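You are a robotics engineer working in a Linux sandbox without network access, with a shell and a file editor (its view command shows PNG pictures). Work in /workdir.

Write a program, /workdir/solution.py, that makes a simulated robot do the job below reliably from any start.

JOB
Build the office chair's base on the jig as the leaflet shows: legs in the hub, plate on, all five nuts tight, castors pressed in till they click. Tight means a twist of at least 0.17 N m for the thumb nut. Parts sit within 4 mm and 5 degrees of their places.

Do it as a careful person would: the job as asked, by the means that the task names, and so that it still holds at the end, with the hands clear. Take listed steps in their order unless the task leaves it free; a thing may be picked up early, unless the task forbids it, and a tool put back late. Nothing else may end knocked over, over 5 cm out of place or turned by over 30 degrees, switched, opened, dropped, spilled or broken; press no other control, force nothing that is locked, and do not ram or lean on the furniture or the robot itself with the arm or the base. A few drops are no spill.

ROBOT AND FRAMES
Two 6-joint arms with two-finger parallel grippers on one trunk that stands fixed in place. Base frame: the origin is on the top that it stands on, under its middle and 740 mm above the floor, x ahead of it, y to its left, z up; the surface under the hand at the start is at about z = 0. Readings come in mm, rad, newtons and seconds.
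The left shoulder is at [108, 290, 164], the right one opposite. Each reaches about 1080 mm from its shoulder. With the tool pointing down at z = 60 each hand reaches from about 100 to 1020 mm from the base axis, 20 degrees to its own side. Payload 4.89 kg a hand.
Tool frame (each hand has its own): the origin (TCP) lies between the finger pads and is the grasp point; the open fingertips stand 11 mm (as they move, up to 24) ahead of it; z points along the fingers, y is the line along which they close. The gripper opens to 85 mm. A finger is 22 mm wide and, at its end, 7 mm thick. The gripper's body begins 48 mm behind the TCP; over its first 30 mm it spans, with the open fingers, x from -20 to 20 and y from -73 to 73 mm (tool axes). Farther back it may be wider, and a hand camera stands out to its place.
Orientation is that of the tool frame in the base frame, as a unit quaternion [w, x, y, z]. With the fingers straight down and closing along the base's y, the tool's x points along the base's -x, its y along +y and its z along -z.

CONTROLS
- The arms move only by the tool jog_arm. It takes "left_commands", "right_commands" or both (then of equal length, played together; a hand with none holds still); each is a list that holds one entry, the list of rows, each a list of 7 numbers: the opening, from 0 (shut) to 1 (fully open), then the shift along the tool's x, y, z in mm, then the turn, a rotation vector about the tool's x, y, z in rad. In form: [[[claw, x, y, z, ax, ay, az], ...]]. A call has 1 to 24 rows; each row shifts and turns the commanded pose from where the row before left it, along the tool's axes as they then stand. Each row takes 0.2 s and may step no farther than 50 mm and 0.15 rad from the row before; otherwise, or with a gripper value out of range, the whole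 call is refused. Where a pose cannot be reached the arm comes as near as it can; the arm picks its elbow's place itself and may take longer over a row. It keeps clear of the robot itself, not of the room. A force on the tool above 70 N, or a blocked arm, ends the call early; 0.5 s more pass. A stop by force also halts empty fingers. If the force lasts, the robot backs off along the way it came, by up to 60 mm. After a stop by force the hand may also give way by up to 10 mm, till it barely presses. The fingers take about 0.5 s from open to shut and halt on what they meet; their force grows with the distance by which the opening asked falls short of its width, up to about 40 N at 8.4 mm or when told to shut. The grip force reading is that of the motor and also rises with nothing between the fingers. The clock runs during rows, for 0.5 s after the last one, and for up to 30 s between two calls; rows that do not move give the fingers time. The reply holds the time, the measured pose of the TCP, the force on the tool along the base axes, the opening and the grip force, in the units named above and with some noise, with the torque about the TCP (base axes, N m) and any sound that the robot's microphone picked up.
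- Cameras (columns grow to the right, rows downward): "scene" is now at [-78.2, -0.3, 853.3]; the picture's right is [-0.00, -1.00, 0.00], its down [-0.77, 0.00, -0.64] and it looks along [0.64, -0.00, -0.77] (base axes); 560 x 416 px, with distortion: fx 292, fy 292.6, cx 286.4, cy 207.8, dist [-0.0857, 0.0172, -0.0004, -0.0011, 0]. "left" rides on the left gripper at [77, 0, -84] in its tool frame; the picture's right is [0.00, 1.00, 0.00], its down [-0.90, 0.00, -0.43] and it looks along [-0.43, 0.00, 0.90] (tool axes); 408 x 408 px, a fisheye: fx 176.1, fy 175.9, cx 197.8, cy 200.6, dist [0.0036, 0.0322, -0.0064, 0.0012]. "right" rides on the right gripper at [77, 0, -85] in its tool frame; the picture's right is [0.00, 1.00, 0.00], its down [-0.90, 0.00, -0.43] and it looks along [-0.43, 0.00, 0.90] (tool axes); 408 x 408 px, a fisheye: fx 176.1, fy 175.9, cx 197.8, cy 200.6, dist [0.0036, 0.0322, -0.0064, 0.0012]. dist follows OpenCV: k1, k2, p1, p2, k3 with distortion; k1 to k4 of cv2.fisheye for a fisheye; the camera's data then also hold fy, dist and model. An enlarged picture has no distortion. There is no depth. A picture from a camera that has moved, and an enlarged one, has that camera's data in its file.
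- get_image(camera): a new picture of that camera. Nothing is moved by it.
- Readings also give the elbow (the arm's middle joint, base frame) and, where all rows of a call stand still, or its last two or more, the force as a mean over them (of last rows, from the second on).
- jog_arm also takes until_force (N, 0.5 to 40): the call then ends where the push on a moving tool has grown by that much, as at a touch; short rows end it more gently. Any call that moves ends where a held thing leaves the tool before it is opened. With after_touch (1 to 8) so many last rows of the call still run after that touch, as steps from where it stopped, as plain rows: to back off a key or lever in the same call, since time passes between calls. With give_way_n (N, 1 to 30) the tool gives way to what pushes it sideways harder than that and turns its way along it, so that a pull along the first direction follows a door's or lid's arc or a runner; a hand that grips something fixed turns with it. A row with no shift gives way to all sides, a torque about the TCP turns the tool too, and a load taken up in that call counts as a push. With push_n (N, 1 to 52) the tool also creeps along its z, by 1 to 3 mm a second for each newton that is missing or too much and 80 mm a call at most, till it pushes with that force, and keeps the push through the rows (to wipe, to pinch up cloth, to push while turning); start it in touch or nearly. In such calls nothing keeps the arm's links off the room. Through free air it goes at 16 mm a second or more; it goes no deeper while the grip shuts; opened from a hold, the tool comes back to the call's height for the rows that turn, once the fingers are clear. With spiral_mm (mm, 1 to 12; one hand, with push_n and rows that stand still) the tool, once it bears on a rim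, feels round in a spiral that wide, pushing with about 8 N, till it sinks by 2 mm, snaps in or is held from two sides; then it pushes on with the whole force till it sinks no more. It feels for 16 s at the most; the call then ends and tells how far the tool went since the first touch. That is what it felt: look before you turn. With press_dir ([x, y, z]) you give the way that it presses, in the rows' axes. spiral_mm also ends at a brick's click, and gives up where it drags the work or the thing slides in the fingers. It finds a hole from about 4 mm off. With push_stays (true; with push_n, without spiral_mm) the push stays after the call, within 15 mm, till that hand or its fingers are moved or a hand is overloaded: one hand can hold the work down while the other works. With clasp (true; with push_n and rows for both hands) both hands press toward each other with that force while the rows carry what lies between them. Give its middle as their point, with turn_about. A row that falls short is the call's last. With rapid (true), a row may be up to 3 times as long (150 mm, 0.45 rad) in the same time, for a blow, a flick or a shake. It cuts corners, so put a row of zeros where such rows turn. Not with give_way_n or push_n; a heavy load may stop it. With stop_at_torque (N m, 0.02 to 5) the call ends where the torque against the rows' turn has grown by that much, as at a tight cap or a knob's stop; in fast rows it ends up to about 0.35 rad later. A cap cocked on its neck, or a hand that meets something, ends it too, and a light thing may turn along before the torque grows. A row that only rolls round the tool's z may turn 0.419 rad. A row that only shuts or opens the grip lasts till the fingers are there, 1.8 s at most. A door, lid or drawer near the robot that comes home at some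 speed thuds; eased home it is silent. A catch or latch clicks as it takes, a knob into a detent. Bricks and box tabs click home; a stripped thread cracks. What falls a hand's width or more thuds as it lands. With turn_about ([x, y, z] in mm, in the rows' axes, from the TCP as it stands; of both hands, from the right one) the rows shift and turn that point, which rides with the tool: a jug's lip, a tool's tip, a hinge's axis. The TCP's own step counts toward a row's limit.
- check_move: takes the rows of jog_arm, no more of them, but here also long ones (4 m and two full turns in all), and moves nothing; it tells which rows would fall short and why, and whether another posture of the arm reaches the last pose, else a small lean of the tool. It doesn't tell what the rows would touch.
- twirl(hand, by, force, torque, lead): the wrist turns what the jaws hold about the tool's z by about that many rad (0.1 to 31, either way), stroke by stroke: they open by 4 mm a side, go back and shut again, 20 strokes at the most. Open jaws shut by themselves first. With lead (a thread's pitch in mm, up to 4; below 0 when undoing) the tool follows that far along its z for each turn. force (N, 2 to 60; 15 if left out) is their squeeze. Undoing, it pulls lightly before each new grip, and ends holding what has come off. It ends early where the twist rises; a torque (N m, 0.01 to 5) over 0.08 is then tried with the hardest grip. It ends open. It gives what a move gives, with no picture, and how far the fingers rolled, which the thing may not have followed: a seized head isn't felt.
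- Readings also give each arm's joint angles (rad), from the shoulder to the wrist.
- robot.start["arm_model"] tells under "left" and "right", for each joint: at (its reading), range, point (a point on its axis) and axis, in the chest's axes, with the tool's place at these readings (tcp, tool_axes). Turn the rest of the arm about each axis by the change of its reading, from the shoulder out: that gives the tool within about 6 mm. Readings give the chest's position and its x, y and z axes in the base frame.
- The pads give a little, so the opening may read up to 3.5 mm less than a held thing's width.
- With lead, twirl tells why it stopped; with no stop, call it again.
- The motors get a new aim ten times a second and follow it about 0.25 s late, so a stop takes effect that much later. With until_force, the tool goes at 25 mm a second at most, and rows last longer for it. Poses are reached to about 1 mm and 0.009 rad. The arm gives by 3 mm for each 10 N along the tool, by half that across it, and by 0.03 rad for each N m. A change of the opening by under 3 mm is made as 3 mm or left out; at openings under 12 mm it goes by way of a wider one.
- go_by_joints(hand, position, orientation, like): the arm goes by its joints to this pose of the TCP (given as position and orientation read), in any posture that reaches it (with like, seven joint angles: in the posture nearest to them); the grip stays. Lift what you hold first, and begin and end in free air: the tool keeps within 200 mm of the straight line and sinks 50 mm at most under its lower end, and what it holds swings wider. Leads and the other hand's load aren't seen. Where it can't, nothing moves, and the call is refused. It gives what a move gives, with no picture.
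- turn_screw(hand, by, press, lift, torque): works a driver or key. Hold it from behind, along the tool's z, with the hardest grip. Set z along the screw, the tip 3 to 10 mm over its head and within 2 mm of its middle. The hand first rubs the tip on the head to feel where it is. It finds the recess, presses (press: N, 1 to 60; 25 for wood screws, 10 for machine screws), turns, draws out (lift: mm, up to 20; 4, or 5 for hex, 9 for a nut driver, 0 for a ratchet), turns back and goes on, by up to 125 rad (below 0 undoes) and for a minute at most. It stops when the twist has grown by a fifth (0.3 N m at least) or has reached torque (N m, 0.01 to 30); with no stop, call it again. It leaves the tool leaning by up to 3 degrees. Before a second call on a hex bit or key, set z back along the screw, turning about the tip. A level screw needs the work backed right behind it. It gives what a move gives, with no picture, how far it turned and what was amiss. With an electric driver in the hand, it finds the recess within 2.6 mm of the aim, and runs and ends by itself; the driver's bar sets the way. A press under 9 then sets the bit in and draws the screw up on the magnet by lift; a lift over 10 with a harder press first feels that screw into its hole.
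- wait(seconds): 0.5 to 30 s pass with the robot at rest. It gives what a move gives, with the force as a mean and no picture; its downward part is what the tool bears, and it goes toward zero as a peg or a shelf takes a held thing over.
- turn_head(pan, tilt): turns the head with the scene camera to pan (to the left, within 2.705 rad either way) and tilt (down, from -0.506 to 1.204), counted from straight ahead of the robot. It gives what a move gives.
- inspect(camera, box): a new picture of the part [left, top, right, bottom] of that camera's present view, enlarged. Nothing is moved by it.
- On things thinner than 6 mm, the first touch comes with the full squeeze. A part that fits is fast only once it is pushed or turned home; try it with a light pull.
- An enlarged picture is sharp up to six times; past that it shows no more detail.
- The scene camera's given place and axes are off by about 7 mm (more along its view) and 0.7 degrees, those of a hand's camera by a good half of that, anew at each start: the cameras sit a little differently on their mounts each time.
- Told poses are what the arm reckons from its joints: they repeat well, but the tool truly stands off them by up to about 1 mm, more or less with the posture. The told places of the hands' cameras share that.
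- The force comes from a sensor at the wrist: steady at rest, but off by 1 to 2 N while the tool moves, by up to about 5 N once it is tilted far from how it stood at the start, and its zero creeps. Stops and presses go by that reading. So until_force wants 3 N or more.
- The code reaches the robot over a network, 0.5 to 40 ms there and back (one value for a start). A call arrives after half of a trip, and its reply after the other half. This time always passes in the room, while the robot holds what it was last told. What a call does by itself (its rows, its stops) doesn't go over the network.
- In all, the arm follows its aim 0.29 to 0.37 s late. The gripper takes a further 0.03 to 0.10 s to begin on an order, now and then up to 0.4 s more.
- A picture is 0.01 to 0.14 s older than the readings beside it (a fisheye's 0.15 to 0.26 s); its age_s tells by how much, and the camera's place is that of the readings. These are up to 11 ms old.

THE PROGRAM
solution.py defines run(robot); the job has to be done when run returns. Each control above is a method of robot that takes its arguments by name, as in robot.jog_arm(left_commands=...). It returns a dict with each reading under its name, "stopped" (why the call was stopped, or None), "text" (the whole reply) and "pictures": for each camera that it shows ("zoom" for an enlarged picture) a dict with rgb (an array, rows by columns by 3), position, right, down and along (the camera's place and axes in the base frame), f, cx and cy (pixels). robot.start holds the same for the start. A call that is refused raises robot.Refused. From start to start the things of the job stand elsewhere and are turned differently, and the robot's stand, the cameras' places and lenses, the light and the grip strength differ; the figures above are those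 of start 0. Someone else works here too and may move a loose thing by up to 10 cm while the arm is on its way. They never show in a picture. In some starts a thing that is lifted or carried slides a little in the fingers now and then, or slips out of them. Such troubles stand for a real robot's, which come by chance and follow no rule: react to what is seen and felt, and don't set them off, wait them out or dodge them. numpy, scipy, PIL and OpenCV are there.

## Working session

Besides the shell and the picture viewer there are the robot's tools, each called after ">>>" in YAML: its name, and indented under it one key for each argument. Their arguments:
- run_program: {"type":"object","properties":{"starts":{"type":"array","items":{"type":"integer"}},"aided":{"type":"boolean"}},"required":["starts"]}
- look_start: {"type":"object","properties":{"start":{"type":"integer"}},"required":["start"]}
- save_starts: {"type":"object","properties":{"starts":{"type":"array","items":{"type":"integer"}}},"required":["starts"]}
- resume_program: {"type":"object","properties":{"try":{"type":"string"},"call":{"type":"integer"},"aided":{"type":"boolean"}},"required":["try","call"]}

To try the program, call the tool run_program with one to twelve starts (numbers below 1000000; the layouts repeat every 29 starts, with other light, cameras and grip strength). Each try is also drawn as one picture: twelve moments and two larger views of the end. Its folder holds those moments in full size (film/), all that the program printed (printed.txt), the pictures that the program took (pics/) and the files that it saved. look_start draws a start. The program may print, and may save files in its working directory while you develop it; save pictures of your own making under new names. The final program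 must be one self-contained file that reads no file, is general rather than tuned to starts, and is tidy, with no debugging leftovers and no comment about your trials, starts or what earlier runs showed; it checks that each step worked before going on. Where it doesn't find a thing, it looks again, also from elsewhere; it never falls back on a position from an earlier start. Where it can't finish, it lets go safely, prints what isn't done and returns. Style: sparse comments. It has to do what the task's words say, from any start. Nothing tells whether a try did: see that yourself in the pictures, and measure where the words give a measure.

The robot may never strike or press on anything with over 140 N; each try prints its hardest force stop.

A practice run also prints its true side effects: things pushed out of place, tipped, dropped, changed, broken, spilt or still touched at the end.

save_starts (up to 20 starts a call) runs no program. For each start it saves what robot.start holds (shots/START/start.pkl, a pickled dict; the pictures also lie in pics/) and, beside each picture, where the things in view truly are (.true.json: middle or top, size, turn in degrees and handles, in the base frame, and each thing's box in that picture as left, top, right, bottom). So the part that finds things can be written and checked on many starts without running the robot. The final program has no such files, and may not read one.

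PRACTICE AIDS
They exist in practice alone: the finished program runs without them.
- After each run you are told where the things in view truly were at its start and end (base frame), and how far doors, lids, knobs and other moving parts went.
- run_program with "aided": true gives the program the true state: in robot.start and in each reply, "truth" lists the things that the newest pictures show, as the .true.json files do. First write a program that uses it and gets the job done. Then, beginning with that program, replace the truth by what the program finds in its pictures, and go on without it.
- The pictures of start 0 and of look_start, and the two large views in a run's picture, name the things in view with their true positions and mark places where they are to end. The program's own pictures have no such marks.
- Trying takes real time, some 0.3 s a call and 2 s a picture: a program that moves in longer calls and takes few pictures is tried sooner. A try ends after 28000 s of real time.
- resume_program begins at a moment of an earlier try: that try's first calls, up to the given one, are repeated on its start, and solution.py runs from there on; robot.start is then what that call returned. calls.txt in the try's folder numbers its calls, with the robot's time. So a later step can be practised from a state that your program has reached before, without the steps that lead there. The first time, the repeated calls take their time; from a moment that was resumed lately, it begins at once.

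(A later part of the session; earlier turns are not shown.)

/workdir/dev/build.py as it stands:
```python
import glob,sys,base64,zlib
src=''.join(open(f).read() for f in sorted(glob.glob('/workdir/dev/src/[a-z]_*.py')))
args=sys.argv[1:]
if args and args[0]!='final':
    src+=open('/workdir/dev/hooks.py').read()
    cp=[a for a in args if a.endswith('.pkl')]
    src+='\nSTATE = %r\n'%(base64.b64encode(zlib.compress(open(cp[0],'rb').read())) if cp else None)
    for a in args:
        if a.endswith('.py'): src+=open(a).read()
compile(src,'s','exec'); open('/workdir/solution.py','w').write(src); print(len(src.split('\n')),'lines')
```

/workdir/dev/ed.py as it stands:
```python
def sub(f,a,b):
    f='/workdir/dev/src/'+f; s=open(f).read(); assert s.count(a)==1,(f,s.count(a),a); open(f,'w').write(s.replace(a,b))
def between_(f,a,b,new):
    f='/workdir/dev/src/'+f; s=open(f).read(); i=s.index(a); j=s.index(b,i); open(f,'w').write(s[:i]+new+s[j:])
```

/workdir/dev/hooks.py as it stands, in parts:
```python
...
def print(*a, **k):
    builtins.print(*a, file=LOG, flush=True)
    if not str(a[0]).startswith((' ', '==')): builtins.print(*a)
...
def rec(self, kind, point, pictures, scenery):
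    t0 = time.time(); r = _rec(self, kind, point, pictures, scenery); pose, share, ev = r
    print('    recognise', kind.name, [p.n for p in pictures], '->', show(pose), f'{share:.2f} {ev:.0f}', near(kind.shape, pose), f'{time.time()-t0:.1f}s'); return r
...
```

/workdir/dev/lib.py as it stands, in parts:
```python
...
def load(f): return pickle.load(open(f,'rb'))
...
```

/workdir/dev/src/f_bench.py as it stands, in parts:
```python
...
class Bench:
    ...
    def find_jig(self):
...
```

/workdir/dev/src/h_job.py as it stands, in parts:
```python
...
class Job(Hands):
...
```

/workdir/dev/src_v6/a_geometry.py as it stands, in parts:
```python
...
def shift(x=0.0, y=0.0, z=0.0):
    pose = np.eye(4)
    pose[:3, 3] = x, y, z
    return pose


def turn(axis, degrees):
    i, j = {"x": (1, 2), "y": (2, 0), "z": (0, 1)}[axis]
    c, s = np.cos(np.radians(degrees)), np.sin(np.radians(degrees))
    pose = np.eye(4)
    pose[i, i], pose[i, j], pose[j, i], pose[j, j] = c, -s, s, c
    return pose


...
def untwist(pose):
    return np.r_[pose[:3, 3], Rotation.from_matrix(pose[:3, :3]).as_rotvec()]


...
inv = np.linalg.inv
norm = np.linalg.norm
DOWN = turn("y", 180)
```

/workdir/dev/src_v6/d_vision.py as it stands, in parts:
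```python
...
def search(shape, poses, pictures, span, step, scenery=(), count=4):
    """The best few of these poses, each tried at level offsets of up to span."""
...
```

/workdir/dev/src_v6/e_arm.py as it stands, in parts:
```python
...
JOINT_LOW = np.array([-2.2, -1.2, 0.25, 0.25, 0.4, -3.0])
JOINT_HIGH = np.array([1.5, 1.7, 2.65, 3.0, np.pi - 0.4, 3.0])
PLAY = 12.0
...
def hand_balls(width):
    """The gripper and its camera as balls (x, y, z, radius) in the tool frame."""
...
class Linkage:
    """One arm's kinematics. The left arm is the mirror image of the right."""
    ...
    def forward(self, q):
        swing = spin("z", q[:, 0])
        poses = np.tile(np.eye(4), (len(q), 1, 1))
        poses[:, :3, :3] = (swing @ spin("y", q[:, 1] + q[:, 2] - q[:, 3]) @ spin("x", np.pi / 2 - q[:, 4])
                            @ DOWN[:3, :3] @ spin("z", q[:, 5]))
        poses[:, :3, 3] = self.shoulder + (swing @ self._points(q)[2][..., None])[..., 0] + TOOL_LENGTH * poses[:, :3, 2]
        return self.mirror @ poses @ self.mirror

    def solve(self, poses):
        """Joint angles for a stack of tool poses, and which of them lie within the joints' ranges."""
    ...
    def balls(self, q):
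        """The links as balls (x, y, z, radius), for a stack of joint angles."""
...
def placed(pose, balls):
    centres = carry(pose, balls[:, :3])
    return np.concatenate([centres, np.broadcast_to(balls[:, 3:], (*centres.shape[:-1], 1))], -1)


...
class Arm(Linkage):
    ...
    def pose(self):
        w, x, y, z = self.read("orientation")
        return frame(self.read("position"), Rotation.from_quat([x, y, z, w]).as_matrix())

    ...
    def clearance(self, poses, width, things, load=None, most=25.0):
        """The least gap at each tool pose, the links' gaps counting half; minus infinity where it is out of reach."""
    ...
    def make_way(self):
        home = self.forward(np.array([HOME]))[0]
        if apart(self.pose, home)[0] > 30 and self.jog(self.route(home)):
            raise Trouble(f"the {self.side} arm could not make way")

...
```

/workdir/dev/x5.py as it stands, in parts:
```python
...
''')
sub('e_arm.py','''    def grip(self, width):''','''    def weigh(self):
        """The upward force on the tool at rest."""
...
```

```bash
cd /workdir/dev; cat src/f_bench.py; cat src/g_grasps.py
```

```text
# ---------------------------------------------------------------- finding things

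def resting(shape, up):
    """The pose in which a shape lies on the plane z = 0 with this side up, its centre over the origin."""
    pose = frame((0, 0, 0), Rotation.align_vectors([[0, 0, 1]], [up])[0].as_matrix())
    x, y, _ = carry(pose, shape.centre)
    return shift(-x, -y, -carry(pose, shape.corners)[:, 2].min()) @ pose


def about(point, *turns):
    return [shift(*point) @ pose @ shift(*np.negative(point)) for pose in itertools.chain(*turns)]


@dataclass(eq=False)
class Kind:
    """How a kind of part is looked for. It may lie with any of ups on top, and is laid down with the first steady ones."""
    name: str
    shape: Shape
    count: int
    colour: str
    area: float
    bridge: int
    ups: list
    steady: int
    headings: range
    lookalikes: list
    span: float
    step: float
    distance: float


LEGS = Kind("leg", LEG, count=5, colour="dark", area=3500, bridge=4, span=48, step=6, distance=260,
            ups=[(-0.168, 0, 0.986), (1, 0, 0), (-0.04, 1, 0), (-0.04, -1, 0), (0.1, 0, -1)], steady=5, headings=range(0, 360, 4),
            lookalikes=[shift(x) for x in range(-36, 37, 3)])
PLATES = Kind("clamp plate", PLATE, count=1, colour="brass", area=3500, bridge=4, span=40, step=4, distance=220,
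              ups=[(0, 0, 1)], steady=1, headings=range(0, 72, 6), lookalikes=[turn("z", angle) for angle in range(-36, 36)])
NUTS = Kind("thumb nut", NUT, count=5, colour="red", area=120, bridge=1, span=12, step=1.5, distance=170,
            ups=[(0, 0, 1), (0, 0, -1), (1, 0, 0), (0.87, 0, 0.49)], steady=3, headings=range(0, 360, 15),
            lookalikes=[turn("z", angle) for angle in range(-20, 25, 5)])
CASTORS = Kind("castor", CASTOR, count=5, colour="dark", area=900, bridge=7, span=28, step=4, distance=200,
               ups=[(0, 1, 0), (0, -1, 0), *circle((0, 0, 0), "y", 1, np.arange(0, 360, 30))[1]], steady=2, headings=range(0, 360, 15),
               lookalikes=about(AXLE, (turn("y", angle) @ turn("z", flip) for angle in range(0, 360, 4) for flip in (0, 180))))
KINDS = {kind.shape: kind for kind in (LEGS, PLATES, NUTS, CASTORS)}
TABLE = np.array([(-470, 290), (-620, 645)])
CELL = 2.5
SURE, CERTAIN = 0.48, 0.78


class Bench:
    """The robot's latest readings, and where everything is."""

    def __init__(self, robot):
        self.robot, self.reading, self.clicked = robot, robot.start, False
        self.lenses = robot.start["pictures"]
        self.arms = self.left, self.right = Arm(self, "left"), Arm(self, "right")
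        self.room, self.jig, self.hub, self.leaflet = (Thing(shape, np.eye(4)) for shape in (ROOM, JIG, HUB, LEAFLET))
        self.things = [self.room, self.jig, self.hub, self.leaflet, Thing(MAST, np.eye(4))]

    def call(self, control, **arguments):
        try:
            reply = getattr(self.robot, control)(**arguments)
        except self.robot.Refused as refusal:
            raise Trouble(f"{control} was refused: {refusal}") from refusal
        self.reading = {**self.reading, **reply}
        for sound in re.findall("snap|click|pop", str(reply.get("heard"))):
            self.clicked = sound != "pop"
        return reply

    def body(self):
        return np.vstack([arm.body() for arm in self.arms])

    def nearer_arm(self, point):
        return self.left if point[1] > 0 else self.right

    def loose(self, kind=None):
        return [thing for thing in self.things if thing.loose and (kind is None or thing.shape is kind.shape)]

    def missing(self, kind):
        return kind.count - sum(thing.shape is kind.shape for thing in self.things)

    def around(self, thing=None):
        """What may hide the thing."""
        return [other for other in self.things if other is not thing and other.shape not in (ROOM, MAST)]

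    def set_hub(self, pose):
        self.hub.pose = shift(*pose[:2, 3], HUB_TOP) @ turn("z", heading(pose))
        self.jig.pose = self.room.pose = self.hub.pose @ shift(z=-HUB_TOP)

    def find_jig(self):
        pictures = [Picture(data, np.eye(4), self.body()) for data in self.lenses.values()]
        for _ in range(3):
            guesses = search(JIG, [shift(690) @ turn("z", angle) for angle in range(-32, 33, 8)], pictures, 240, 12, count=6)
            guesses = [fit(JIG, pose, pictures, (20, 20, 0.1, 0.1, 0.1, 8), (20, 12, 8)).pose @ shift(z=HUB_TOP) for pose in guesses]
            found = [fit(HUB, pose, [picture], (15, 15, 0.1, 0.1, 0.1, 3), (16, 10, 6)) for pose in guesses for picture in pictures]
            pose, share, _ = likeliest(found)
            if share > 0.55:
                self.set_hub(pose)
                return self.find_leaflet(pictures)
            pictures = [Picture(self.call("inspect", camera="scene", box=[110, 60, 450, 320])["pictures"]["zoom"], np.eye(4), self.body())]
            pictures += [arm.picture() for arm in self.arms]
        raise Trouble("the jig was not found")

    def find_leaflet(self, pictures):
        poses = [self.jig.pose @ shift(-260) @ turn("z", angle) for angle in range(-24, 25, 3)]
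        pose = search(LEAFLET, poses, pictures, 200, 10)[0]
        self.leaflet.pose = fit(LEAFLET, pose, pictures, (10, 10, 0.1, 0.1, 0.1, 2), (14, 10, 7)).pose

    def calibrate(self, arm):
        """Finds how the hand's camera sits on its mount, from views of the hub from all round."""
        top, pictures = self.hub.pose[:3, 3], []
        views = [(0, 0, roll, aside) for roll, aside in ((0, 0), (100, 50), (170, -40), (-100, 50), (0, -70), (0, 70))]
        views += [(side, 30, 0, 0) for side in (90, 180, 270)]
        poses = []
        for side, tilt, roll, aside in views:
            options = np.array([shift(*top) @ turn("z", side) @ turn("y", tilt + more) @ turn("z", roll - side) @ DOWN @ shift(-77, aside, -back)
                                for more in (0, -15, 15) for back in (135, 180, 230)])
            poses += list(options[arm.clearance(options, 85, self.things) > 8][:1])
        if len(poses) < 4:
            raise Trouble(f"the {arm.side} camera cannot be brought over the hub")
        arm.claw, arm.mount, tops = 1.0, np.eye(4), []
        for pose in sorted(poses, key=lambda pose: arm.solve(pose[None])[0][0, 5]):
            arm.travel(pose)
            picture = arm.picture(self.hub.pose[:3, 3], 100)
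            guess = search(HUB, [self.hub.pose @ turn("z", angle) for angle in (-6, -3, 0, 3, 6)], [picture], 30, 3)[0]
            seen = fit(HUB, guess, [picture], (5, 5, 4, 0.1, 0.1, 3)).pose
            if not pictures:
                self.set_hub(seen)
            pictures.append(picture)
            tops.append(carry(inv(picture.told), seen[:3, 3]))

        def misses(numbers):
            seen = [carry(picture.told @ twist(numbers[:6]), top) for picture, top in zip(pictures, tops)]
            return np.r_[np.ravel(seen - np.r_[numbers[6:], HUB_TOP]), numbers[:3] / 4, np.degrees(numbers[3:6]) / 0.5]

        numbers = least_squares(misses, np.r_[np.zeros(6), top[:2]], loss="soft_l1").x
        for picture in pictures:
            picture.mount = twist(numbers[:6])
        pose = frame((*numbers[6:], HUB_TOP), self.hub.pose[:3, :3])
        pose, share, _ = fit(HUB, pose, pictures, (8, 8, 0.3, 0.05, 0.05, 2), (4, 2.5, 1.5, 0.8, 0.8),
                             pivot=pose, mount_slack=(4, 4, 4, 0.5, 0.5, 0.5))
        if share < 0.6:
            raise Trouble(f"the {arm.side} camera does not show the hub clearly")
        arm.mount = pictures[0].mount
        self.set_hub(pose)

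    def ground(self, points):
        """The height of what is fixed under each point."""
        heights = np.arange(0.0, 100)
        columns = np.c_[np.repeat(points[:, :2], len(heights), axis=0), np.tile(heights, len(points)), np.zeros(len(heights) * len(points))]
        inside = gap(columns, [thing for thing in self.things if not thing.loose and thing.shape is not LEAFLET], 1.0) <= 0
        return (inside.reshape(len(points), -1) * heights).max(1)

    def possible(self, shape, pose, scenery):
        """Whether a part has room to be there."""
        inside = gap(placed(pose, shape.skin()), [self.room, *(thing for thing in scenery if not thing.loose)], 1.0) < -5
        return inside.mean() < 0.2 and gap(np.r_[carry(pose, shape.centre), 0][None], scenery)[0] > 2

    def recognise(self, kind, point, pictures, scenery):
        """The best fit of this kind of part near a point, in any way that it can lie."""
        grounds = self.ground(np.vstack([point, circle(point, "z", 0.7 * kind.shape.radius, np.arange(0, 360, 60))[0]]))
        rests = [resting(kind.shape, up) for up in kind.ups]
        poses = [shift(*point[:2], height) @ turn("z", angle) @ rest for height in np.unique(6 * np.round(grounds / 6))
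                 for rest in rests for angle in kind.headings]
        slack = (5, 5, 5, 5, 5, 10) if len(pictures) > 1 else (5, 5, 0.04 * kind.shape.radius, 4, 4, 10)
        found = [fit(kind.shape, pose, pictures, slack, kind.step * np.array([1.5, 1, 0.5, 0.25]), scenery)
                 for pose in search(kind.shape, poses, pictures, kind.span, kind.step, scenery, count=6)]
        best = likeliest(found).pose
        found += [fit(kind.shape, pose, pictures, slack, (2.5, 1.5, 1), scenery)
                  for pose in search(kind.shape, best @ np.array(kind.lookalikes), pictures, 1.5, 1.5, scenery)]
        return likeliest([each for each in found if self.possible(kind.shape, each.pose, scenery)] + [Fit(best, 0.0, -np.inf)])

    def patches(self, picture):
        """A map of the table from one picture: its cells' places, which are in view, and their colours."""
        cells = box(*(np.arange(*ends, CELL) for ends in TABLE), [18]).reshape(len(np.arange(*TABLE[0], CELL)), -1, 3)
        cells = carry(self.jig.pose, cells)
        seen = unit(picture.eye - cells)[..., 2] > 0.55
        seen[seen] = picture.shows(cells[seen], [self.leaflet], skin=-12)
        seen = cv2.erode(seen.astype(np.uint8), np.ones((9, 9))) > 0
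        image = sample(picture.smooth(1)[0], picture.project(cells)) ** 2 + 0.01
        bare = seen & (norm(cells[..., :2] - self.hub.pose[:2, 3], axis=2) > 270)
        red, green, blue = np.moveaxis(image / np.median(image[bare if bare.sum() > 500 else ...].reshape(-1, 3), axis=0), -1, 0)
        light = cv2.morphologyEx(np.float32(blue * seen), cv2.MORPH_CLOSE, cv2.getStructuringElement(cv2.MORPH_ELLIPSE, (29, 29)))
        colours = {"red": red > 1.55 * green, "brass": (green > 1.5 * blue) & (red < 1.5 * green) & (green < 1.15),
                   "dark": (green < 0.66 * light.clip(1)) & (red < 1.25 * green) & (blue > 0.75 * green)}
        return cells, seen, {kind: seen & (cv2.morphologyEx((colours[kind.colour] & seen).astype(np.uint8), cv2.MORPH_CLOSE,
                                                            np.ones((kind.bridge,) * 2)) > 0) for kind in KINDS.values()}

    def survey(self, arm):
        """Brings the loose things up to date with what the hand's camera sees from where it is."""
        picture = arm.picture()
        cells, seen, colours = self.patches(picture)

        def tint(thing):
            """How much of the thing's outline has its colour; nan where little of it shows."""
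            near = seen & (norm(cells - thing.centre, axis=2) < 2 * thing.shape.radius)
            near[near] = thing.hides(cells[near], picture.eye, 1.5)
            near[near] = picture.shows(cells[near], self.around(thing))
            return colours[KINDS[thing.shape]][near].mean() if near.sum() * CELL ** 2 > KINDS[thing.shape].area else np.nan

        for thing in self.loose():
            if thing is not arm.load and tint(thing) < 0.5:
                if fit(thing.shape, thing.pose, [picture], (2, 2, 1, 1, 1, 2), (4, 3), self.around(thing)).share < SURE:
                    self.things.remove(thing)
        for kind in KINDS.values():
            tried = []
            while self.missing(kind) and len(tried) < 6:
                point = self.blob(kind, picture, cells, colours[kind], tried)
                if point is None:
                    break
                pose, share, _ = self.recognise(kind, point, [arm.picture(point, kind.shape.radius + kind.span)], self.around())
                thing = Thing(kind.shape, pose, loose=True)
                if share > CERTAIN or share > SURE and tint(thing) > 0.5:
                    self.things.append(thing)
                else:
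                    tried.append(point)

    def blob(self, kind, picture, cells, mask, tried):
        """The middle of a patch of this kind's colour that nothing known accounts for."""
        mask = mask.copy()
        for thing in self.around():
            if thing.shape is HUB or thing.shape in KINDS and KINDS[thing.shape].colour == kind.colour:
                mask[mask] = ~thing.hides(cells[mask], picture.eye, -6)
        for point in tried:
            mask &= norm(cells - point, axis=2) > 0.8 * kind.span
        mask = cv2.morphologyEx(mask.astype(np.uint8), cv2.MORPH_OPEN, np.ones((3, 3) if kind is NUTS else (5, 5)))
        count, labels, stats, _ = cv2.connectedComponentsWithStats(mask)
        if count == 1 or stats[1:, cv2.CC_STAT_AREA].max() * CELL ** 2 < kind.area:
            return None
        patch = cells[labels == 1 + np.argmax(stats[1:, cv2.CC_STAT_AREA])]
        point = patch[np.argmax(norm(patch - patch.mean(0), axis=1))]
        for reach in (1.8, 1.1, 0.9):
            point = patch[norm(patch - point, axis=1) < reach * kind.shape.radius].mean(0)
        return point


# ---------------------------------------------------------------- grasps and plans

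REGRASP_COST = 6.0
FLATS = 48.0


@dataclass(eq=False)
class Grasp:
    pose: np.ndarray
    width: float
    cost: float


def pinches(contact, width, reach, tilt, cost=0.0, turned_cost=0.0):
    """The two grasps, half a turn apart, that close along the y of contact with the fingertips reach beyond it."""
    pose = contact @ turn("y", tilt) @ shift(z=reach - fingertip(width))
    return [Grasp(pose, width, cost), Grasp(pose @ turn("z", 180), width, cost + turned_cost)]


def leg_grasps():
    for x, z, width, cost in ((112, -11, 47.3, 0), (135, -8, 45.4, 1), (158, -5, 43.4, 3)):
        for tilt in range(-50, 60, 10):
            yield from pinches(shift(x, 0, z) @ DOWN, width, 10, tilt, cost + abs(tilt) / 25, turned_cost=2)
    for (roll, width), tilt in itertools.product(((90, 37.5), (-90, 37.5), (180, 46.3)), (-55, -45, -30, 0, 30, 45)):
        yield from pinches(shift(124, 0, -14.3) @ turn("y", -6.9) @ turn("x", roll) @ DOWN, width, 10, tilt, 1)
    yield from pinches(shift(245, 0, 4) @ DOWN, 35.6, 12, 90, 1)


def plate_grasps():
    for angle, tilt in itertools.product(range(0, 180, 18), range(-48, 60, 12)):
        reach = (5.7 - 11 * np.sin(np.radians(abs(tilt)))) / np.cos(np.radians(tilt))
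        yield from pinches(turn("z", angle) @ shift(z=10) @ DOWN, 55, reach, tilt, abs(tilt) / 12 + (tilt / 30) ** 4)


def nut_grasps():
    for angle, tilt in itertools.product(np.arange(0, 180, 22.5), (0, -20, 20, -40, 40, -55, 55, -90, 90, 180)):
        cost = 0.5 * (tilt != 0) + 0.5 * (angle % 45 == 0)
        yield from pinches(turn("z", angle) @ shift(z=15) @ DOWN, 24, 8 if tilt == 0 else 3, tilt, cost)
    for angle, tilt in itertools.product(np.arange(0, 180, 22.5), (-125, 125)):
        yield from pinches(turn("z", angle) @ shift(z=6.6) @ DOWN, 24, 5.5, tilt, 1)
    for angle, aside in itertools.product(range(0, 180, 15), (-5, 5)):
        yield from pinches(turn("z", angle) @ shift(aside, 0, 15) @ DOWN, 24, 1, 0, 4)


def castor_grasps():
    for tilt in range(-180, 180, 15):
        yield from pinches(shift(12, 0, 35) @ DOWN, FLATS, 14, tilt, turned_cost=1)
        yield from pinches(shift(20, 0, 29) @ turn("z", 90) @ DOWN, 57, 12, tilt, 1)
        for slope in (35, 55, 80):
            yield from pinches(shift(*AXLE) @ turn("y", slope) @ shift(1.75) @ turn("z", 90) @ DOWN, 53.5, 12, tilt, 2.5)
    for tilt in (-55, -50):
        yield from pinches(shift(12, 0, 35) @ DOWN, FLATS, 14, tilt, turned_cost=1)
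    for slope, tilt in itertools.product(range(0, 165, 15), (-90, 90)):
        yield from pinches(shift(*AXLE) @ turn("y", slope) @ shift(1.75) @ turn("z", 90) @ DOWN, 53.5, -8, tilt, 4)
    for slope, side, tilt in itertools.product((-60, -45, -30, 90), (-1, 1), (0, 30, 55, 125, 150, 180)):
        yield from pinches(shift(*AXLE) @ turn("y", slope) @ shift(0, 21 * side) @ turn("z", 90) @ DOWN, 53.5, 4, side * tilt, 6)


def leaflet_grasps():
    for y, tilt in itertools.product(range(-160, 161, 40), (-30, 0, 30)):
        yield from pinches(shift(-152.5, y, 263) @ turn("y", -30.2) @ turn("z", 90) @ DOWN, 26, 25, tilt, abs(y) / 50 + abs(tilt) / 30)


def fitting(shape, grasps):
    """Those grasps in which the opened hand keeps clear of the part itself."""
    part = [Thing(shape, np.eye(4))]
    return [grasp for grasp in grasps if all(
        gap(placed(grasp.pose @ shift(z=-back), hand_balls(grasp.width + PLAY)), part).min() > 0.9 for back in (0, 12, 25))]


GRASPS = {shape: fitting(shape, grasps()) for shape, grasps in (
    (LEG, leg_grasps), (PLATE, plate_grasps), (NUT, nut_grasps), (CASTOR, castor_grasps), (LEAFLET, leaflet_grasps))}
Place = namedtuple("Place", "pose base cost", defaults=(None, 0.0))
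Move = namedtuple("Move", "cost thing arm grasp place")


def without(things, unwanted):
    return [thing for thing in things if thing is not unwanted]


def awkwardness(arm, poses, grasps, things):
    """For each pose of a part and each grasp, the cost of taking it from there or of putting it there."""
    tools = np.array(poses)[:, None] @ np.array([grasp.pose for grasp in grasps]).reshape(-1, 4, 4)
    slant = 180 - lean(tools)
    gaps = np.where(slant < 78, 8.0, -np.inf)
    widths = np.broadcast_to([grasp.width for grasp in grasps], gaps.shape)
    roll = np.zeros(gaps.shape)
    for back, up in ((0, 0), (BACK, 0), (0, BACK), (BACK / 2, 0), (0, BACK / 2)):
        for width in np.unique(widths):
            chosen = (widths == width) & (gaps > 0.5)
            if chosen.any():
                moved = shift(z=up) @ tools[chosen] @ shift(z=-back)
                gaps[chosen] = np.minimum(gaps[chosen], arm.clearance(moved, width + PLAY, things, most=8.0))
                roll[chosen] = np.maximum(roll[chosen], abs(arm.solve(moved)[0][:, 5]))
    return np.where((gaps > 0.5) & (roll < 2.96), (slant / 40) ** 2 + 10 / gaps.clip(0.5) - 1.25 + 8 * (roll - 2.55).clip(0), np.inf)


def plan(arms, things, parts, goals, stops, dislikes):
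    """The first move of the cheapest way to get one of the parts to a goal; it may be taken anew at the stops."""
    grasps, places = GRASPS[parts[0].shape], goals + stops
    own = np.array([[grasp.cost + dislikes[arm, grasp] for grasp in grasps] for arm in arms])
    take = own + [[awkwardness(arm, [part.pose], grasps, without(things, part))[0] for arm in arms] for part in parts]
    put = np.full((len(places), *own.shape), np.inf)
    for k, arm in enumerate(arms):
        useful = np.flatnonzero((take[:, k].min(0) < np.inf) | bool(stops and take.min() < np.inf))
        put[:, k, useful] = awkwardness(arm, [place.pose for place in places], [grasps[g] for g in useful],
                                        things if len(parts) > 1 else without(things, parts[0]))
    put += np.array([place.cost for place in places])[:, None, None]
    onward = np.r_[np.zeros(len(goals)), np.full(len(stops), np.inf)]
    for _ in range(3):
        in_hand = (put + onward[:, None, None]).min(0)
        onward[len(goals):] = (put[len(goals):] + own + in_hand).min((1, 2)) + REGRASP_COST
    costs = take[:, None] + put + onward[:, None, None]
    t, p, k, g = np.unravel_index(np.argmin(costs), costs.shape)
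    return Move(costs[t, p, k, g], parts[t], arms[k], grasps[g], places[p])
```

```bash
cd /workdir/dev; python3 - <<'E'
import pickle,glob
f=sorted(glob.glob('../shots/*/start.pkl'))[0]
s=pickle.load(open(f,'rb'))
for j in s['arm_model']['left'] if isinstance(s['arm_model']['left'],list) else s['arm_model']['left'].items(): print(j)
E
cat ../runs/041*/log.txt | cut -c1-330 | tail -22; tail -8 ../runs/041*/calls.txt | cut -c1-600
```

```text
('at', [-0.35081, -0.1967, 0.0, 1.7195, 1.5235, 1.57062, -0.35291])
('range', [[-2.96706, 2.96706], [-1.65806, 1.95477], [0.0, 0.0], [0.03491, 2.86234], [-1.15192, 4.76475], [-2.96706, 2.96706], [-3.05433, 3.05433]])
('point', [[60.0, 420.0, 0.0], [107.4, 290.4, 0.0], [107.4, 290.4, 0.0], [-15.6, 384.9, 416.8], [352.1, 519.4, 435.6], [395.8, 400.2, 435.6], [489.7, 434.6, 335.7]])
('axis', [[0.0, 0.0, -1.0], [-0.3437, 0.9391, 0.0], [0.0, 0.0, 0.0], [-0.3437, 0.9391, 0.0], [0.3437, -0.9391, 0.0], [0.9391, 0.3437, 0.0006], [-0.0006, -0.0001, 1.0]])
('slides', [False, False, False, False, False, False, False])
('tcp', [489.8, 434.6, 193.6])
('tool_axes', [[-1.0, 0.002, -0.0006], [0.002, 1.0, 0.0001], [0.0006, 0.0001, -1.0]])
    find_leaflet leaflet [0, 0, 0] [ 5.3  4.2  0.1  0.1  0.2 -0.5] 0.52 10 [393.  -58.   -0.3] ypr [-0.2  0.2  0.1]
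    #1 t=4.2 jog_arm {} p=[407.3, -303.0, 387.1] F=[0.3, 0.0, -0.1] w=85.1 g=0.1 []
    #2 t=7.1 jog_arm {} p=[706.3, 184.4, 285.4] F=[-0.4, 2.6, -0.2] w=53.1 g=0.0 ["left hand out of reach, approached as far as the arm can: row 11 (row 11: the arm would meet the robot's body; short by 6.0 mm and 0.035 rad)"]
    #3 t=8.6 jog_arm {} p=[710.5, 170.8, 285.9] F=[-0.8, 2.5, -0.4] w=53.1 g=0.1 []
hover pose [710.5 170.8 285.9] ypr [-173.6   45.3  134.7] aim [710.2 170.6 285.8] q [0.48, 0.54, 0.0, 1.37, 1.94, 2.62, 0.91] model [0.48, 0.54, 1.37, 1.95, 2.62, 0.91]
    #4 t=10.8 jog_arm {} p=[710.4, 170.0, 248.4] F=[-0.5, 2.7, 0.0] w=53.1 g=0.1 []
down pose [710.4 170.  248.4] ypr [-173.6   45.3  134.7] aim [710.2 170.2 248.1] q [0.48, 0.57, 0.0, 1.42, 2.02, 2.62, 0.91] model [0.48, 0.57, 1.42, 2.03, 2.62, 0.91]
    #5 t=11.9 jog_arm {} p=[710.3, 170.1, 247.4] F=[-0.6, 2.8, -0.1] w=65.3 g=0.0 []
    #6 t=13.9 jog_arm {} p=[689.0, 132.2, 273.0] F=[-0.3, 2.3, -0.6] w=65.3 g=0.1 []
back pose [689.  132.2 273. ] ypr [-173.6   45.3  134.7] aim [689.2 132.1 272.7] q [0.54, 0.56, 0.0, 1.34, 1.82, 2.62, 1.04] model [0.54, 0.56, 1.34, 1.83, 2.62, 1.04]
check every row is in reach
    #7 t=16.0 jog_arm {} p=[676.3, 182.5, 57.7] F=[95.1, 53.7, 13.8] w=63.7 g=0.1 ['stops so far: 1, the hardest at 298 N', 'stopped in row 2 (left hand): the force on the tool passed its limit at 298 N (the readings are from after the stop)']
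rows 0 pose [676.3 182.5  57.7] ypr [-166.8   57.4  135.8] aim [676.3 182.5  57.7] q [0.5, 0.81, 0.0, 1.64, 2.4, 2.74, 1.2] model [0.5, 0.81, 1.64, 2.4, 2.74, 1.2]
T the left arm was stopped: stopped in row 2 (left hand): the force on the tool passed its limit at 298 N (the readings are from after the stop); the commanded pose is now the measured one
end pose [676.3 182.5  57.7] ypr [-166.8   57.4  135.8] aim [676.3 182.5  57.7] q [0.5, 0.81, 0.0, 1.64, 2.4, 2.74, 1.2] model [0.5, 0.81, 1.64, 2.4, 2.74, 1.2]
    #8 t=16.9 jog_arm {} p=[677.3, 187.3, 50.9] F=[0.6, 1.3, -0.5] w=73.3 g=0.0 ['stops so far: 2, the hardest at 298 N', 'stopped in row 1 (left hand): the force on the tool passed its limit at 149 N (the readings are from after the stop)']
2 7.1 s jog_arm
3 8.6 s jog_arm
4 10.8 s jog_arm
5 11.9 s jog_arm
6 13.9 s jog_arm
7 14.0 s check_move
8 16.0 s jog_arm
9 16.9 s jog_arm
```

```bash
cd /workdir/dev; cat lib.py | head -60; cat > t36.py <<'E'
from lib import *
L=Linkage('left')
for q in ([0.54,0.56,1.34,1.83,2.62,1.04],[0.48,0.57,1.42,2.03,2.62,0.91],[0.48, 0.54, 1.37, 1.95, 2.62, 0.91]):
    q=np.array([q]); T=L.forward(q)[0]; B=L.balls(q)[0]
    for w in (53,65,85):
        H=placed(T,hand_balls(w))
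        d=norm(B[:,None,:3]-H[None,:,:3],axis=2)-B[:,None,3]-H[None,:,3]
        print(w,d.min(1).round(0))
E
python3 t36.py; grep -l "robot's body" ../runs/*/log.txt | head -30; grep -h "robot's body" ../runs/0[34]*/log.txt | cut -c1-260 | head
```

```text
import glob,pickle,sys,time,os
HERE=os.path.dirname(os.path.abspath(__file__))
exec(compile(''.join(open(f).read() for f in sorted(glob.glob(HERE+'/src/[a-z]_*.py'))),'allsrc','exec'))
np.set_printoptions(precision=2,suppress=True,linewidth=190)
sys.path.insert(0,HERE+'/..')
def load(f): return pickle.load(open(f,'rb'))
def overlay(pic,items,sc=1.0,gam=0.7,crop=None):
    im=(255*(pic.data['rgb']/255.)**gam).astype('uint8'); im=cv2.resize(im,None,fx=sc,fy=sc,interpolation=cv2.INTER_CUBIC)
    for sh,T in items:
        for u,v in (pic.project(carry(T,pic.edges(sh,T,())[:,:3]))+.5)*sc-.5: cv2.circle(im,(int(round(u*8)),int(round(v*8))),6,(0,255,0),-1,cv2.LINE_AA,3)
    return im if crop is None else im[crop[1]:crop[3],crop[0]:crop[2]]
def sheet(ims,cols,out=HERE+'/../pics/m.png'):
    w=max(i.shape[1] for i in ims); h=max(i.shape[0] for i in ims); W=np.zeros((h*((len(ims)+cols-1)//cols),w*cols,3),'uint8')
    for k,i in enumerate(ims): W[k//cols*h:k//cols*h+i.shape[0],k%cols*w:k%cols*w+i.shape[1]]=i
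    cv2.imwrite(out,W[...,::-1])
def told(s,h):
    q=s[h+'_orientation']; return frame(s[h+'_position'],Rotation.from_quat([*q[1:],q[0]]).as_matrix())
def jq(s,h): return np.delete(s[h+'_joint angles'],2)[None]
def robot_balls(s):
    out=[]
    for h in('left','right'):
        b=hand_balls(s[h+'_gripper_width']); out+=[Linkage(h).balls(jq(s,h))[0],np.c_[carry(told(s,h),b[:,:3]),b[:,3]]]
    return np.vstack(out)
def true_things(n):
    import json; out={}
    for c in ('scene','left','right'):
        for t in json.load(open(f'{HERE}/../shots/{n}/pics/000_{c}.true.json'))['things']: out[(t['name'],tuple(t['centre']))]=t
    return [out[k] for k in sorted(out)]
def true_hub(n):
    L=[t['centre'] for t in true_things(n) if t['name']=='base leg']; return np.array([min(l[0] for l in L)+195,L[0][1]+401,62])
class FakeRobot:
    def __init__(s,n): s.start=load(f'{HERE}/../shots/{n}/start.pkl')
def rundir(run): return glob.glob(f'{HERE}/../runs/{run[0]:03d}_start{run[1]}' if isinstance(run,tuple) else f'{HERE}/../runs/{run:03d}_*')[0]
def getpic(run,n):
    d,m,b=load(f'{rundir(run)}/p{n:04d}.pkl'); d['rgb']=cv2.imdecode(d['rgb'],1); return Picture(d,m,b)
SH={'leg':LEG,'plate':PLATE,'nut':NUT,'castor':CASTOR}
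def bench_at(run,name,n=0):
    st=load(f'{rundir(run)}/cp_{name}.pkl'); b=Bench(FakeRobot(n)); b.set_hub(st['hub']); b.leaflet.pose=st['leaflet']
    b.things+=[Thing(SH[k],T,l) for k,T,l in st['things']]; return b
def show(T): return f"{T[:3,3]} ypr {Rotation.from_matrix(T[:3,:3]).as_euler('ZYX', degrees=True)}"
def maskim(b,p):
    cells,seen,col=b.patches(p); im=255*(sample(p.data['rgb'],p.project(cells))/255)**.7*np.where(seen,1,.4)[...,None]
    for k,c in((NUTS,(255,0,255)),(PLATES,(255,255,0)),(CASTORS,(0,255,255))): im[col[k]]=im[col[k]]*.6+np.array(c)*.4
    return im.astype('uint8')[::-1,::-1]
def true_bench(n):
    b=Bench(FakeRobot(n)); b.set_hub(shift(*true_hub(n))); b.leaflet.pose=load(HERE+'/leaflets.pkl')[n]
    for t in true_things(n):
        c=shift(*t['centre'])@turn('z',t['yaw'])
        if 'leg' in t['name']: sh,T=LEG,shift(t['centre'][0],t['centre'][1]-151,53.3)@turn('z',90)@turn('y',9.7)
        elif 'plate' in t['name']: sh,T=PLATE,c@turn('z',-18)@shift(z=-8.5)
        elif 'nut' in t['name']: sh,T=NUT,c@shift(z=-10.5)
        else: sh=CASTOR; T=c@(turn('x',90) if t['tilt']>60 else turn('y',t['tilt']))@shift(*-CASTOR.centre)
        b.things.append(Thing(sh,T,True))
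    return b
def nm(t): return KINDS[t.shape].name if t.shape in KINDS else {ROOM:'room',JIG:'jig',HUB:'hub',LEAFLET:'leaflet',MAST:'mast'}[t.shape]
def why(arm,shape,poses,things,top=3):
    out=[]
    for P in poses:
      for g in GRASPS[shape]:
        T=P@g.pose
53 [511. 495. 481. 468. 457. 448. 434. 373. 384. 388. 337. 306. 256. 205. 155. 105.  56.  -1.  15.  21. -44. -16.]
65 [511. 495. 481. 468. 457. 448. 434. 373. 383. 388. 336. 305. 255. 205. 155. 105.  56.  -1.  15.  21. -44. -16.]
85 [511. 495. 481. 468. 457. 448. 434. 373. 382. 387. 335. 304. 253. 203. 153. 103.  55.  -2.  15.  21. -44. -16.]
53 [507. 493. 479. 468. 456. 442. 429. 371. 390. 386. 343. 312. 261. 210. 159. 109.  59.  -1.  15.  21. -44. -16.]
65 [507. 493. 479. 468. 456. 442. 429. 371. 390. 386. 343. 312. 261. 210. 159. 109.  59.  -1.  15.  21. -44. -16.]
85 [507. 493. 479. 468. 456. 442. 429. 371. 388. 386. 341. 310. 259. 209. 158. 108.  58.  -2.  15.  21. -44. -16.]
53 [510. 495. 481. 468. 457. 447. 433. 373. 388. 388. 342. 311. 260. 209. 158. 108.  58.  -1.  15.  21. -44. -16.]
65 [510. 495. 481. 468. 457. 447. 433. 373. 388. 388. 341. 311. 260. 209. 158. 108.  58.  -1.  15.  21. -44. -16.]
85 [510. 495. 481. 468. 457. 447. 433. 373. 387. 388. 340. 309. 258. 208. 157. 107.  58.  -2.  15.  21. -44. -16.]
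../runs/039_start5/log.txt
../runs/041_start34/log.txt
    #470 t=1590.4 jog_arm {'push_n': 10, 'spiral_mm': 4} p=[704.6, 168.9, 112.6] F=[0.3, -4.1, 3.7] w=48.8 g=47.9 ["left hand out of reach, approached as far as the arm can: row 6 (row 6: the arm would meet the robot's body; short by 0.0 mm and 0.0 rad)", 'the
    #2 t=7.1 jog_arm {} p=[706.3, 184.4, 285.4] F=[-0.4, 2.6, -0.2] w=53.1 g=0.0 ["left hand out of reach, approached as far as the arm can: row 11 (row 11: the arm would meet the robot's body; short by 6.0 mm and 0.035 rad)"]
```

```bash
cd /workdir/dev; cat > e41.py <<'E'
def run(robot):
    j = Job(robot); b = j.bench; arm = b.left
    q0 = arm.joints
    k = 0
    for claw in (1.0, 0.3):
      for q4 in (1.0, 1.8, 2.6):
        for sign in (1, -1):
          out = []
          for q6 in np.arange(-2.5, 2.6, 0.5) if claw == 1 and sign == 1 else (-1.5, -.75, 0, .75, 1.5, 2.5):
            qa = np.array([q0[0], q0[1], q0[2], q4, np.pi / 2, q6])
            rolls = np.r_[0.25, np.arange(0.5, 1.35, 0.05)]
            qs = [*np.linspace(q0, qa, 6)[1:], *[qa + (0, 0, 0, 0, sign * r, 0) for r in rolls]]
            ps = [arm.pose, *arm.forward(np.array(qs))]
            rows = [[claw, *map(float, untwist(inv(a) @ c))] for a, c in zip(ps, ps[1:])]
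            try: r = robot.check_move(left_commands=[rows])
            except robot.Refused as e: print('refused', e); continue
            t = r['text'].replace('\n', ' | ')
            if 'every row' not in t and k < 3: print(t[:900]); k += 1
            m = re.search(r'row (\d+)', t) if 'every row' not in t else None
            out.append(f"{q6:.2f}:" + ('ok' if m is None else f"{qs[int(m.group(1)) - 1][4]:.2f}" + ('B' if 'body' in t else '?')))
          print('claw', claw, 'q4', q4, sign, ' '.join(out))
E
python3 build.py dev e41.py
```

```text
1901 lines
```

>>> run_program:
  starts: [34]

```text
start 34: the program ran to its end; ended at 3 s after 87 calls; force stops 0; side effects: none; picture: runs/042_start34/film.png
truly, at the start (base frame, mm): base leg middle [790.0, -456.0, 17.0], turned 90.0 degrees; base leg middle [710.0, -456.0, 17.0], turned 90.0 degrees; base leg middle [630.0, -456.0, 17.0], turned 90.0 degrees; base leg middle [550.0, -456.0, 17.0], turned 90.0 degrees; base leg middle [470.0, -456.0, 17.0], turned 90.0 degrees; clamp plate middle [840.0, 441.0, 9.0], turned 81.0 degrees; twin-wheel castor middle [885.0, 120.0, 24.0], turned 106.0 degrees; thumb nut middle [878.0, 227.0, 11.0], turned 12.0 degrees; twin-wheel castor middle [668.0, 227.0, 24.0], turned 96.0 degrees; thumb nut middle [478.0, 373.0, 11.0], turned -9.0 degrees; twin-wheel castor middle [333.0, 333.0, 24.0], turned 157.0 degrees; thumb nut middle [434.0, 129.0, 11.0], turned -89.0 degrees; twin-wheel castor middle [385.0, 212.0, 24.0], turned 129.0 degrees; thumb nut middle [519.0, 222.0, 11.0], turned 151.0 degrees; twin-wheel castor middle [682.0, 527.0, 24.0], turned -90.0 degrees; thumb nut middle [545.0, 347.0, 11.0], turned -129.0 degrees
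truly, at the end (base frame, mm): base leg middle [790.0, -456.0, 17.0], turned 90.0 degrees; base leg middle [710.0, -456.0, 17.0], turned 90.0 degrees; base leg middle [630.0, -456.0, 17.0], turned 90.0 degrees; base leg middle [550.0, -456.0, 17.0], turned 90.0 degrees; base leg middle [470.0, -456.0, 17.0], turned 90.0 degrees; clamp plate middle [840.0, 441.0, 9.0], turned 81.0 degrees; twin-wheel castor middle [885.0, 120.0, 24.0], turned 106.0 degrees; thumb nut middle [878.0, 227.0, 11.0], turned 12.0 degrees; twin-wheel castor middle [668.0, 227.0, 24.0], turned 96.0 degrees; thumb nut middle [478.0, 373.0, 11.0], turned -9.0 degrees; twin-wheel castor middle [333.0, 333.0, 24.0], turned 157.0 degrees; thumb nut middle [434.0, 129.0, 11.0], turned -89.0 degrees; twin-wheel castor middle [385.0, 212.0, 24.0], turned 129.0 degrees; thumb nut middle [519.0, 222.0, 11.0], turned 151.0 degrees; twin-wheel castor middle [682.0, 527.0, 24.0], turned -90.0 degrees; thumb nut middle [545.0, 347.0, 11.0], turned -129.0 degrees
left hand would fall short: row 19, 20, 21, 22, 23 (row 19: the arm would meet the robot's body; short by 9.0 mm and 0.035 rad; no clear posture reaches the last pose from here; it does with the tool turned by [0.017, -0.052, -0.262] rad about the base axes)
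left hand would fall short: row 19, 20, 21, 22, 23 (row 19: the arm would meet the robot's body; short by 11.0 mm and 0.052 rad; no clear posture reaches the last pose from here; it does with the tool turned by [0.14, -0.035, -0.209] rad about the base axes)
left hand would fall short: row 21, 22, 23 (row 21: the arm would meet the robot's body; short by 8.0 mm and 0.035 rad; no clear posture reaches the last pose from here; it does with the tool turned by [0.07, -0.052, -0.244] rad about the base axes)
claw 1.0 q4 1.0 1 -2.50:2.67B -2.00:2.67B -1.50:2.77B -1.00:ok -0.50:ok 0.00:ok 0.50:2.72B 1.00:2.67B 1.50:2.72B 2.00:ok 2.50:ok
claw 1.0 q4 1.0 -1 -1.50:ok -0.75:ok 0.00:ok 0.75:ok 1.50:ok 2.50:ok
claw 1.0 q4 1.8 1 -2.50:2.62B -2.00:2.57B -1.50:2.72B -1.00:ok -0.50:ok 0.00:ok 0.50:2.67B 1.00:2.57B 1.50:2.67B 2.00:2.87B 2.50:ok
claw 1.0 q4 1.8 -1 -1.50:ok -0.75:ok 0.00:ok 0.75:ok 1.50:ok 2.50:ok
claw 1.0 q4 2.6 1 -2.50:2.57B -2.00:2.57B -1.50:2.67B -1.00:ok -0.50:ok 0.00:ok 0.50:2.72B 1.00:2.57B 1.50:2.62B 2.00:2.87B 2.50:ok
claw 1.0 q4 2.6 -1 -1.50:ok -0.75:ok 0.00:ok 0.75:ok 1.50:ok 2.50:ok
claw 0.3 q4 1.0 1 -1.50:2.77B -0.75:ok 0.00:ok 0.75:2.67B 1.50:2.72B 2.50:ok
claw 0.3 q4 1.0 -1 -1.50:ok -0.75:ok 0.00:ok 0.75:ok 1.50:ok 2.50:ok
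claw 0.3 q4 1.8 1 -1.50:2.72B -0.75:ok 0.00:ok 0.75:2.57B 1.50:2.67B 2.50:ok
claw 0.3 q4 1.8 -1 -1.50:ok -0.75:ok 0.00:ok 0.75:ok 1.50:ok 2.50:ok
claw 0.3 q4 2.6 1 -1.50:2.67B -0.75:ok 0.00:ok 0.75:2.57B 1.50:2.62B 2.50:ok
claw 0.3 q4 2.6 -1 -1.50:ok -0.75:ok 0.00:ok 0.75:ok 1.50:ok 2.50:ok
```

```bash
cd /workdir/dev; python3 - <<'E'
from ed import *
sub('e_arm.py',"JOINT_HIGH = np.array([1.5, 1.7, 2.65, 3.0, np.pi - 0.4, 3.0])","JOINT_HIGH = np.array([1.5, 1.7, 2.65, 3.0, 2.45, 3.0])")
E
cat > e42.py <<'E'
def run(robot):
    j = Job(robot); b = j.bench
    b.find_jig()
    for a in b.arms: a.make_way()
    rng = np.random.default_rng(int(abs(b.hub.pose[0, 3]) * 100)); rec = []
    things = [t for t in b.things if t is not b.leaflet]
    t0 = time.time()
    for arm in b.arms:
        q0 = arm.joints; n = 0
        while n < 700:
            P = np.array([shift(rng.uniform(150, 1050), rng.uniform(-700, 700), rng.uniform(10, 450)) @ turn('z', rng.uniform(0, 360)) @ turn('y', rng.uniform(0, 80)) @ turn('z', rng.uniform(0, 360)) @ DOWN for _ in range(60)])
            P = P[arm.clearance(P, 85, things) > 0.5]
            for q in arm.solve(P)[0]:
                qs = np.linspace(q0, q, 21)[1:]; ps = arm.forward(qs)
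                cl = arm.clearance(ps, 85, things)
                if cl.min() < 0: continue
                edge = (np.minimum(q - JOINT_LOW, JOINT_HIGH - q) < 0.2).any() or cl.min() < 20
                if not edge and rng.random() > 0.15: continue
                ps = [arm.pose, *ps]
                rows = [[1.0, *map(float, untwist(inv(a) @ c))] for a, c in zip(ps, ps[1:])]
                try: r = robot.check_move(**{arm.side + '_commands': [rows]})
                except robot.Refused as e: print('refused', e); continue
                t = r['text'].replace('\n', ' | '); n += 1
                rec.append((arm.side, q, t))
                if 'every row' not in t:
                    k = int(re.search(r'row (\d+)', t).group(1)) - 1
                    print(' ', arm.side, 'q', [round(float(v), 2) for v in qs[k]], 'p', ps[k + 1][:3, 3], 'cl', round(cl[k], 1), t[:200])
    pickle.dump(rec, open('rec.pkl', 'wb'))
    print('bad', sum('every row' not in r[2] for r in rec), 'of', len(rec), time.time() - t0)
E
python3 build.py dev e42.py
```

```text
1909 lines
```

>>> run_program:
  starts: [34,3]

```text
start 34: the program ran to its end; ended at 69 s after 1411 calls; force stops 0; side effects: none; picture: runs/043_start34/film.png
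truly, at the start (base frame, mm): base leg middle [790.0, -456.0, 17.0], turned 90.0 degrees; base leg middle [710.0, -456.0, 17.0], turned 90.0 degrees; base leg middle [630.0, -456.0, 17.0], turned 90.0 degrees; base leg middle [550.0, -456.0, 17.0], turned 90.0 degrees; base leg middle [470.0, -456.0, 17.0], turned 90.0 degrees; clamp plate middle [840.0, 441.0, 9.0], turned 81.0 degrees; twin-wheel castor middle [885.0, 120.0, 24.0], turned 106.0 degrees; thumb nut middle [878.0, 227.0, 11.0], turned 12.0 degrees; twin-wheel castor middle [668.0, 227.0, 24.0], turned 96.0 degrees; thumb nut middle [478.0, 373.0, 11.0], turned -9.0 degrees; twin-wheel castor middle [333.0, 333.0, 24.0], turned 157.0 degrees; thumb nut middle [434.0, 129.0, 11.0], turned -89.0 degrees; twin-wheel castor middle [385.0, 212.0, 24.0], turned 129.0 degrees; thumb nut middle [519.0, 222.0, 11.0], turned 151.0 degrees; twin-wheel castor middle [682.0, 527.0, 24.0], turned -90.0 degrees; thumb nut middle [545.0, 347.0, 11.0], turned -129.0 degrees
truly, at the end (base frame, mm): base leg middle [790.0, -456.0, 17.0], turned 90.0 degrees; base leg middle [710.0, -456.0, 17.0], turned 90.0 degrees; base leg middle [630.0, -456.0, 17.0], turned 90.0 degrees; base leg middle [550.0, -456.0, 17.0], turned 90.0 degrees; base leg middle [470.0, -456.0, 17.0], turned 90.0 degrees; clamp plate middle [840.0, 441.0, 9.0], turned 81.0 degrees; twin-wheel castor middle [885.0, 120.0, 24.0], turned 106.0 degrees; thumb nut middle [878.0, 227.0, 11.0], turned 12.0 degrees; twin-wheel castor middle [668.0, 227.0, 24.0], turned 96.0 degrees; thumb nut middle [478.0, 373.0, 11.0], turned -9.0 degrees; twin-wheel castor middle [333.0, 333.0, 24.0], turned 157.0 degrees; thumb nut middle [434.0, 129.0,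 11.0], turned -89.0 degrees; twin-wheel castor middle [385.0, 212.0, 24.0], turned 129.0 degrees; thumb nut middle [519.0, 222.0, 11.0], turned 151.0 degrees; twin-wheel castor middle [682.0, 527.0, 24.0], turned -90.0 degrees; thumb nut middle [545.0, 347.0, 11.0], turned -129.0 degrees
bad 17 of 1409 137.9214324951172

start 3: the program ran to its end; ended at 57 s after 1405 calls; force stops 0; side effects: none; picture: runs/043_start3/film.png
truly, at the start (base frame, mm): base leg middle [790.0, -356.0, 17.0], turned 90.0 degrees; base leg middle [710.0, -356.0, 17.0], turned 90.0 degrees; base leg middle [630.0, -356.0, 17.0], turned 90.0 degrees; base leg middle [550.0, -356.0, 17.0], turned 90.0 degrees; base leg middle [470.0, -356.0, 17.0], turned 90.0 degrees; clamp plate middle [795.0, 551.0, 9.0], turned 67.0 degrees; twin-wheel castor middle [558.0, 283.0, 24.0], turned 108.0 degrees; thumb nut middle [353.0, 467.0, 11.0], turned -148.0 degrees; twin-wheel castor middle [472.0, 461.0, 24.0], turned 115.0 degrees; thumb nut middle [361.0, 327.0, 11.0], turned -77.0 degrees; twin-wheel castor middle [676.0, 319.0, 24.0], turned 0.0 degrees; thumb nut middle [600.0, 631.0, 11.0], turned -106.0 degrees; twin-wheel castor middle [591.0, 520.0, 24.0], turned -86.0 degrees; thumb nut middle [930.0, 224.0, 11.0], turned -148.0 degrees; twin-wheel castor middle [558.0, 420.0, 24.0], turned -133.0 degrees; thumb nut middle [440.0, 572.0, 11.0], turned -11.0 degrees
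truly, at the end (base frame, mm): base leg middle [790.0, -356.0, 17.0], turned 90.0 degrees; base leg middle [710.0, -356.0, 17.0], turned 90.0 degrees; base leg middle [630.0, -356.0, 17.0], turned 90.0 degrees; base leg middle [550.0, -356.0, 17.0], turned 90.0 degrees; base leg middle [470.0, -356.0, 17.0], turned 90.0 degrees; clamp plate middle [795.0, 551.0, 9.0], turned 67.0 degrees; twin-wheel castor middle [558.0, 283.0, 24.0], turned 108.0 degrees; thumb nut middle [353.0, 467.0, 11.0], turned -148.0 degrees; twin-wheel castor middle [472.0, 461.0, 24.0], turned 115.0 degrees; thumb nut middle [361.0, 327.0, 11.0], turned -77.0 degrees; twin-wheel castor middle [676.0, 319.0, 24.0], turned 0.0 degrees; thumb nut middle [600.0, 631.0, 11.0], turned -106.0 degrees; twin-wheel castor middle [591.0, 520.0, 24.0], turned -86.0 degrees; thumb nut middle [930.0, 224.0, 11.0], turned -148.0 degrees; twin-wheel castor middle [558.0, 420.0, 24.0], turned -133.0 degrees; thumb nut middle [440.0, 572.0, 11.0], turned -11.0 degrees
bad 19 of 1403 133.02877378463745
```

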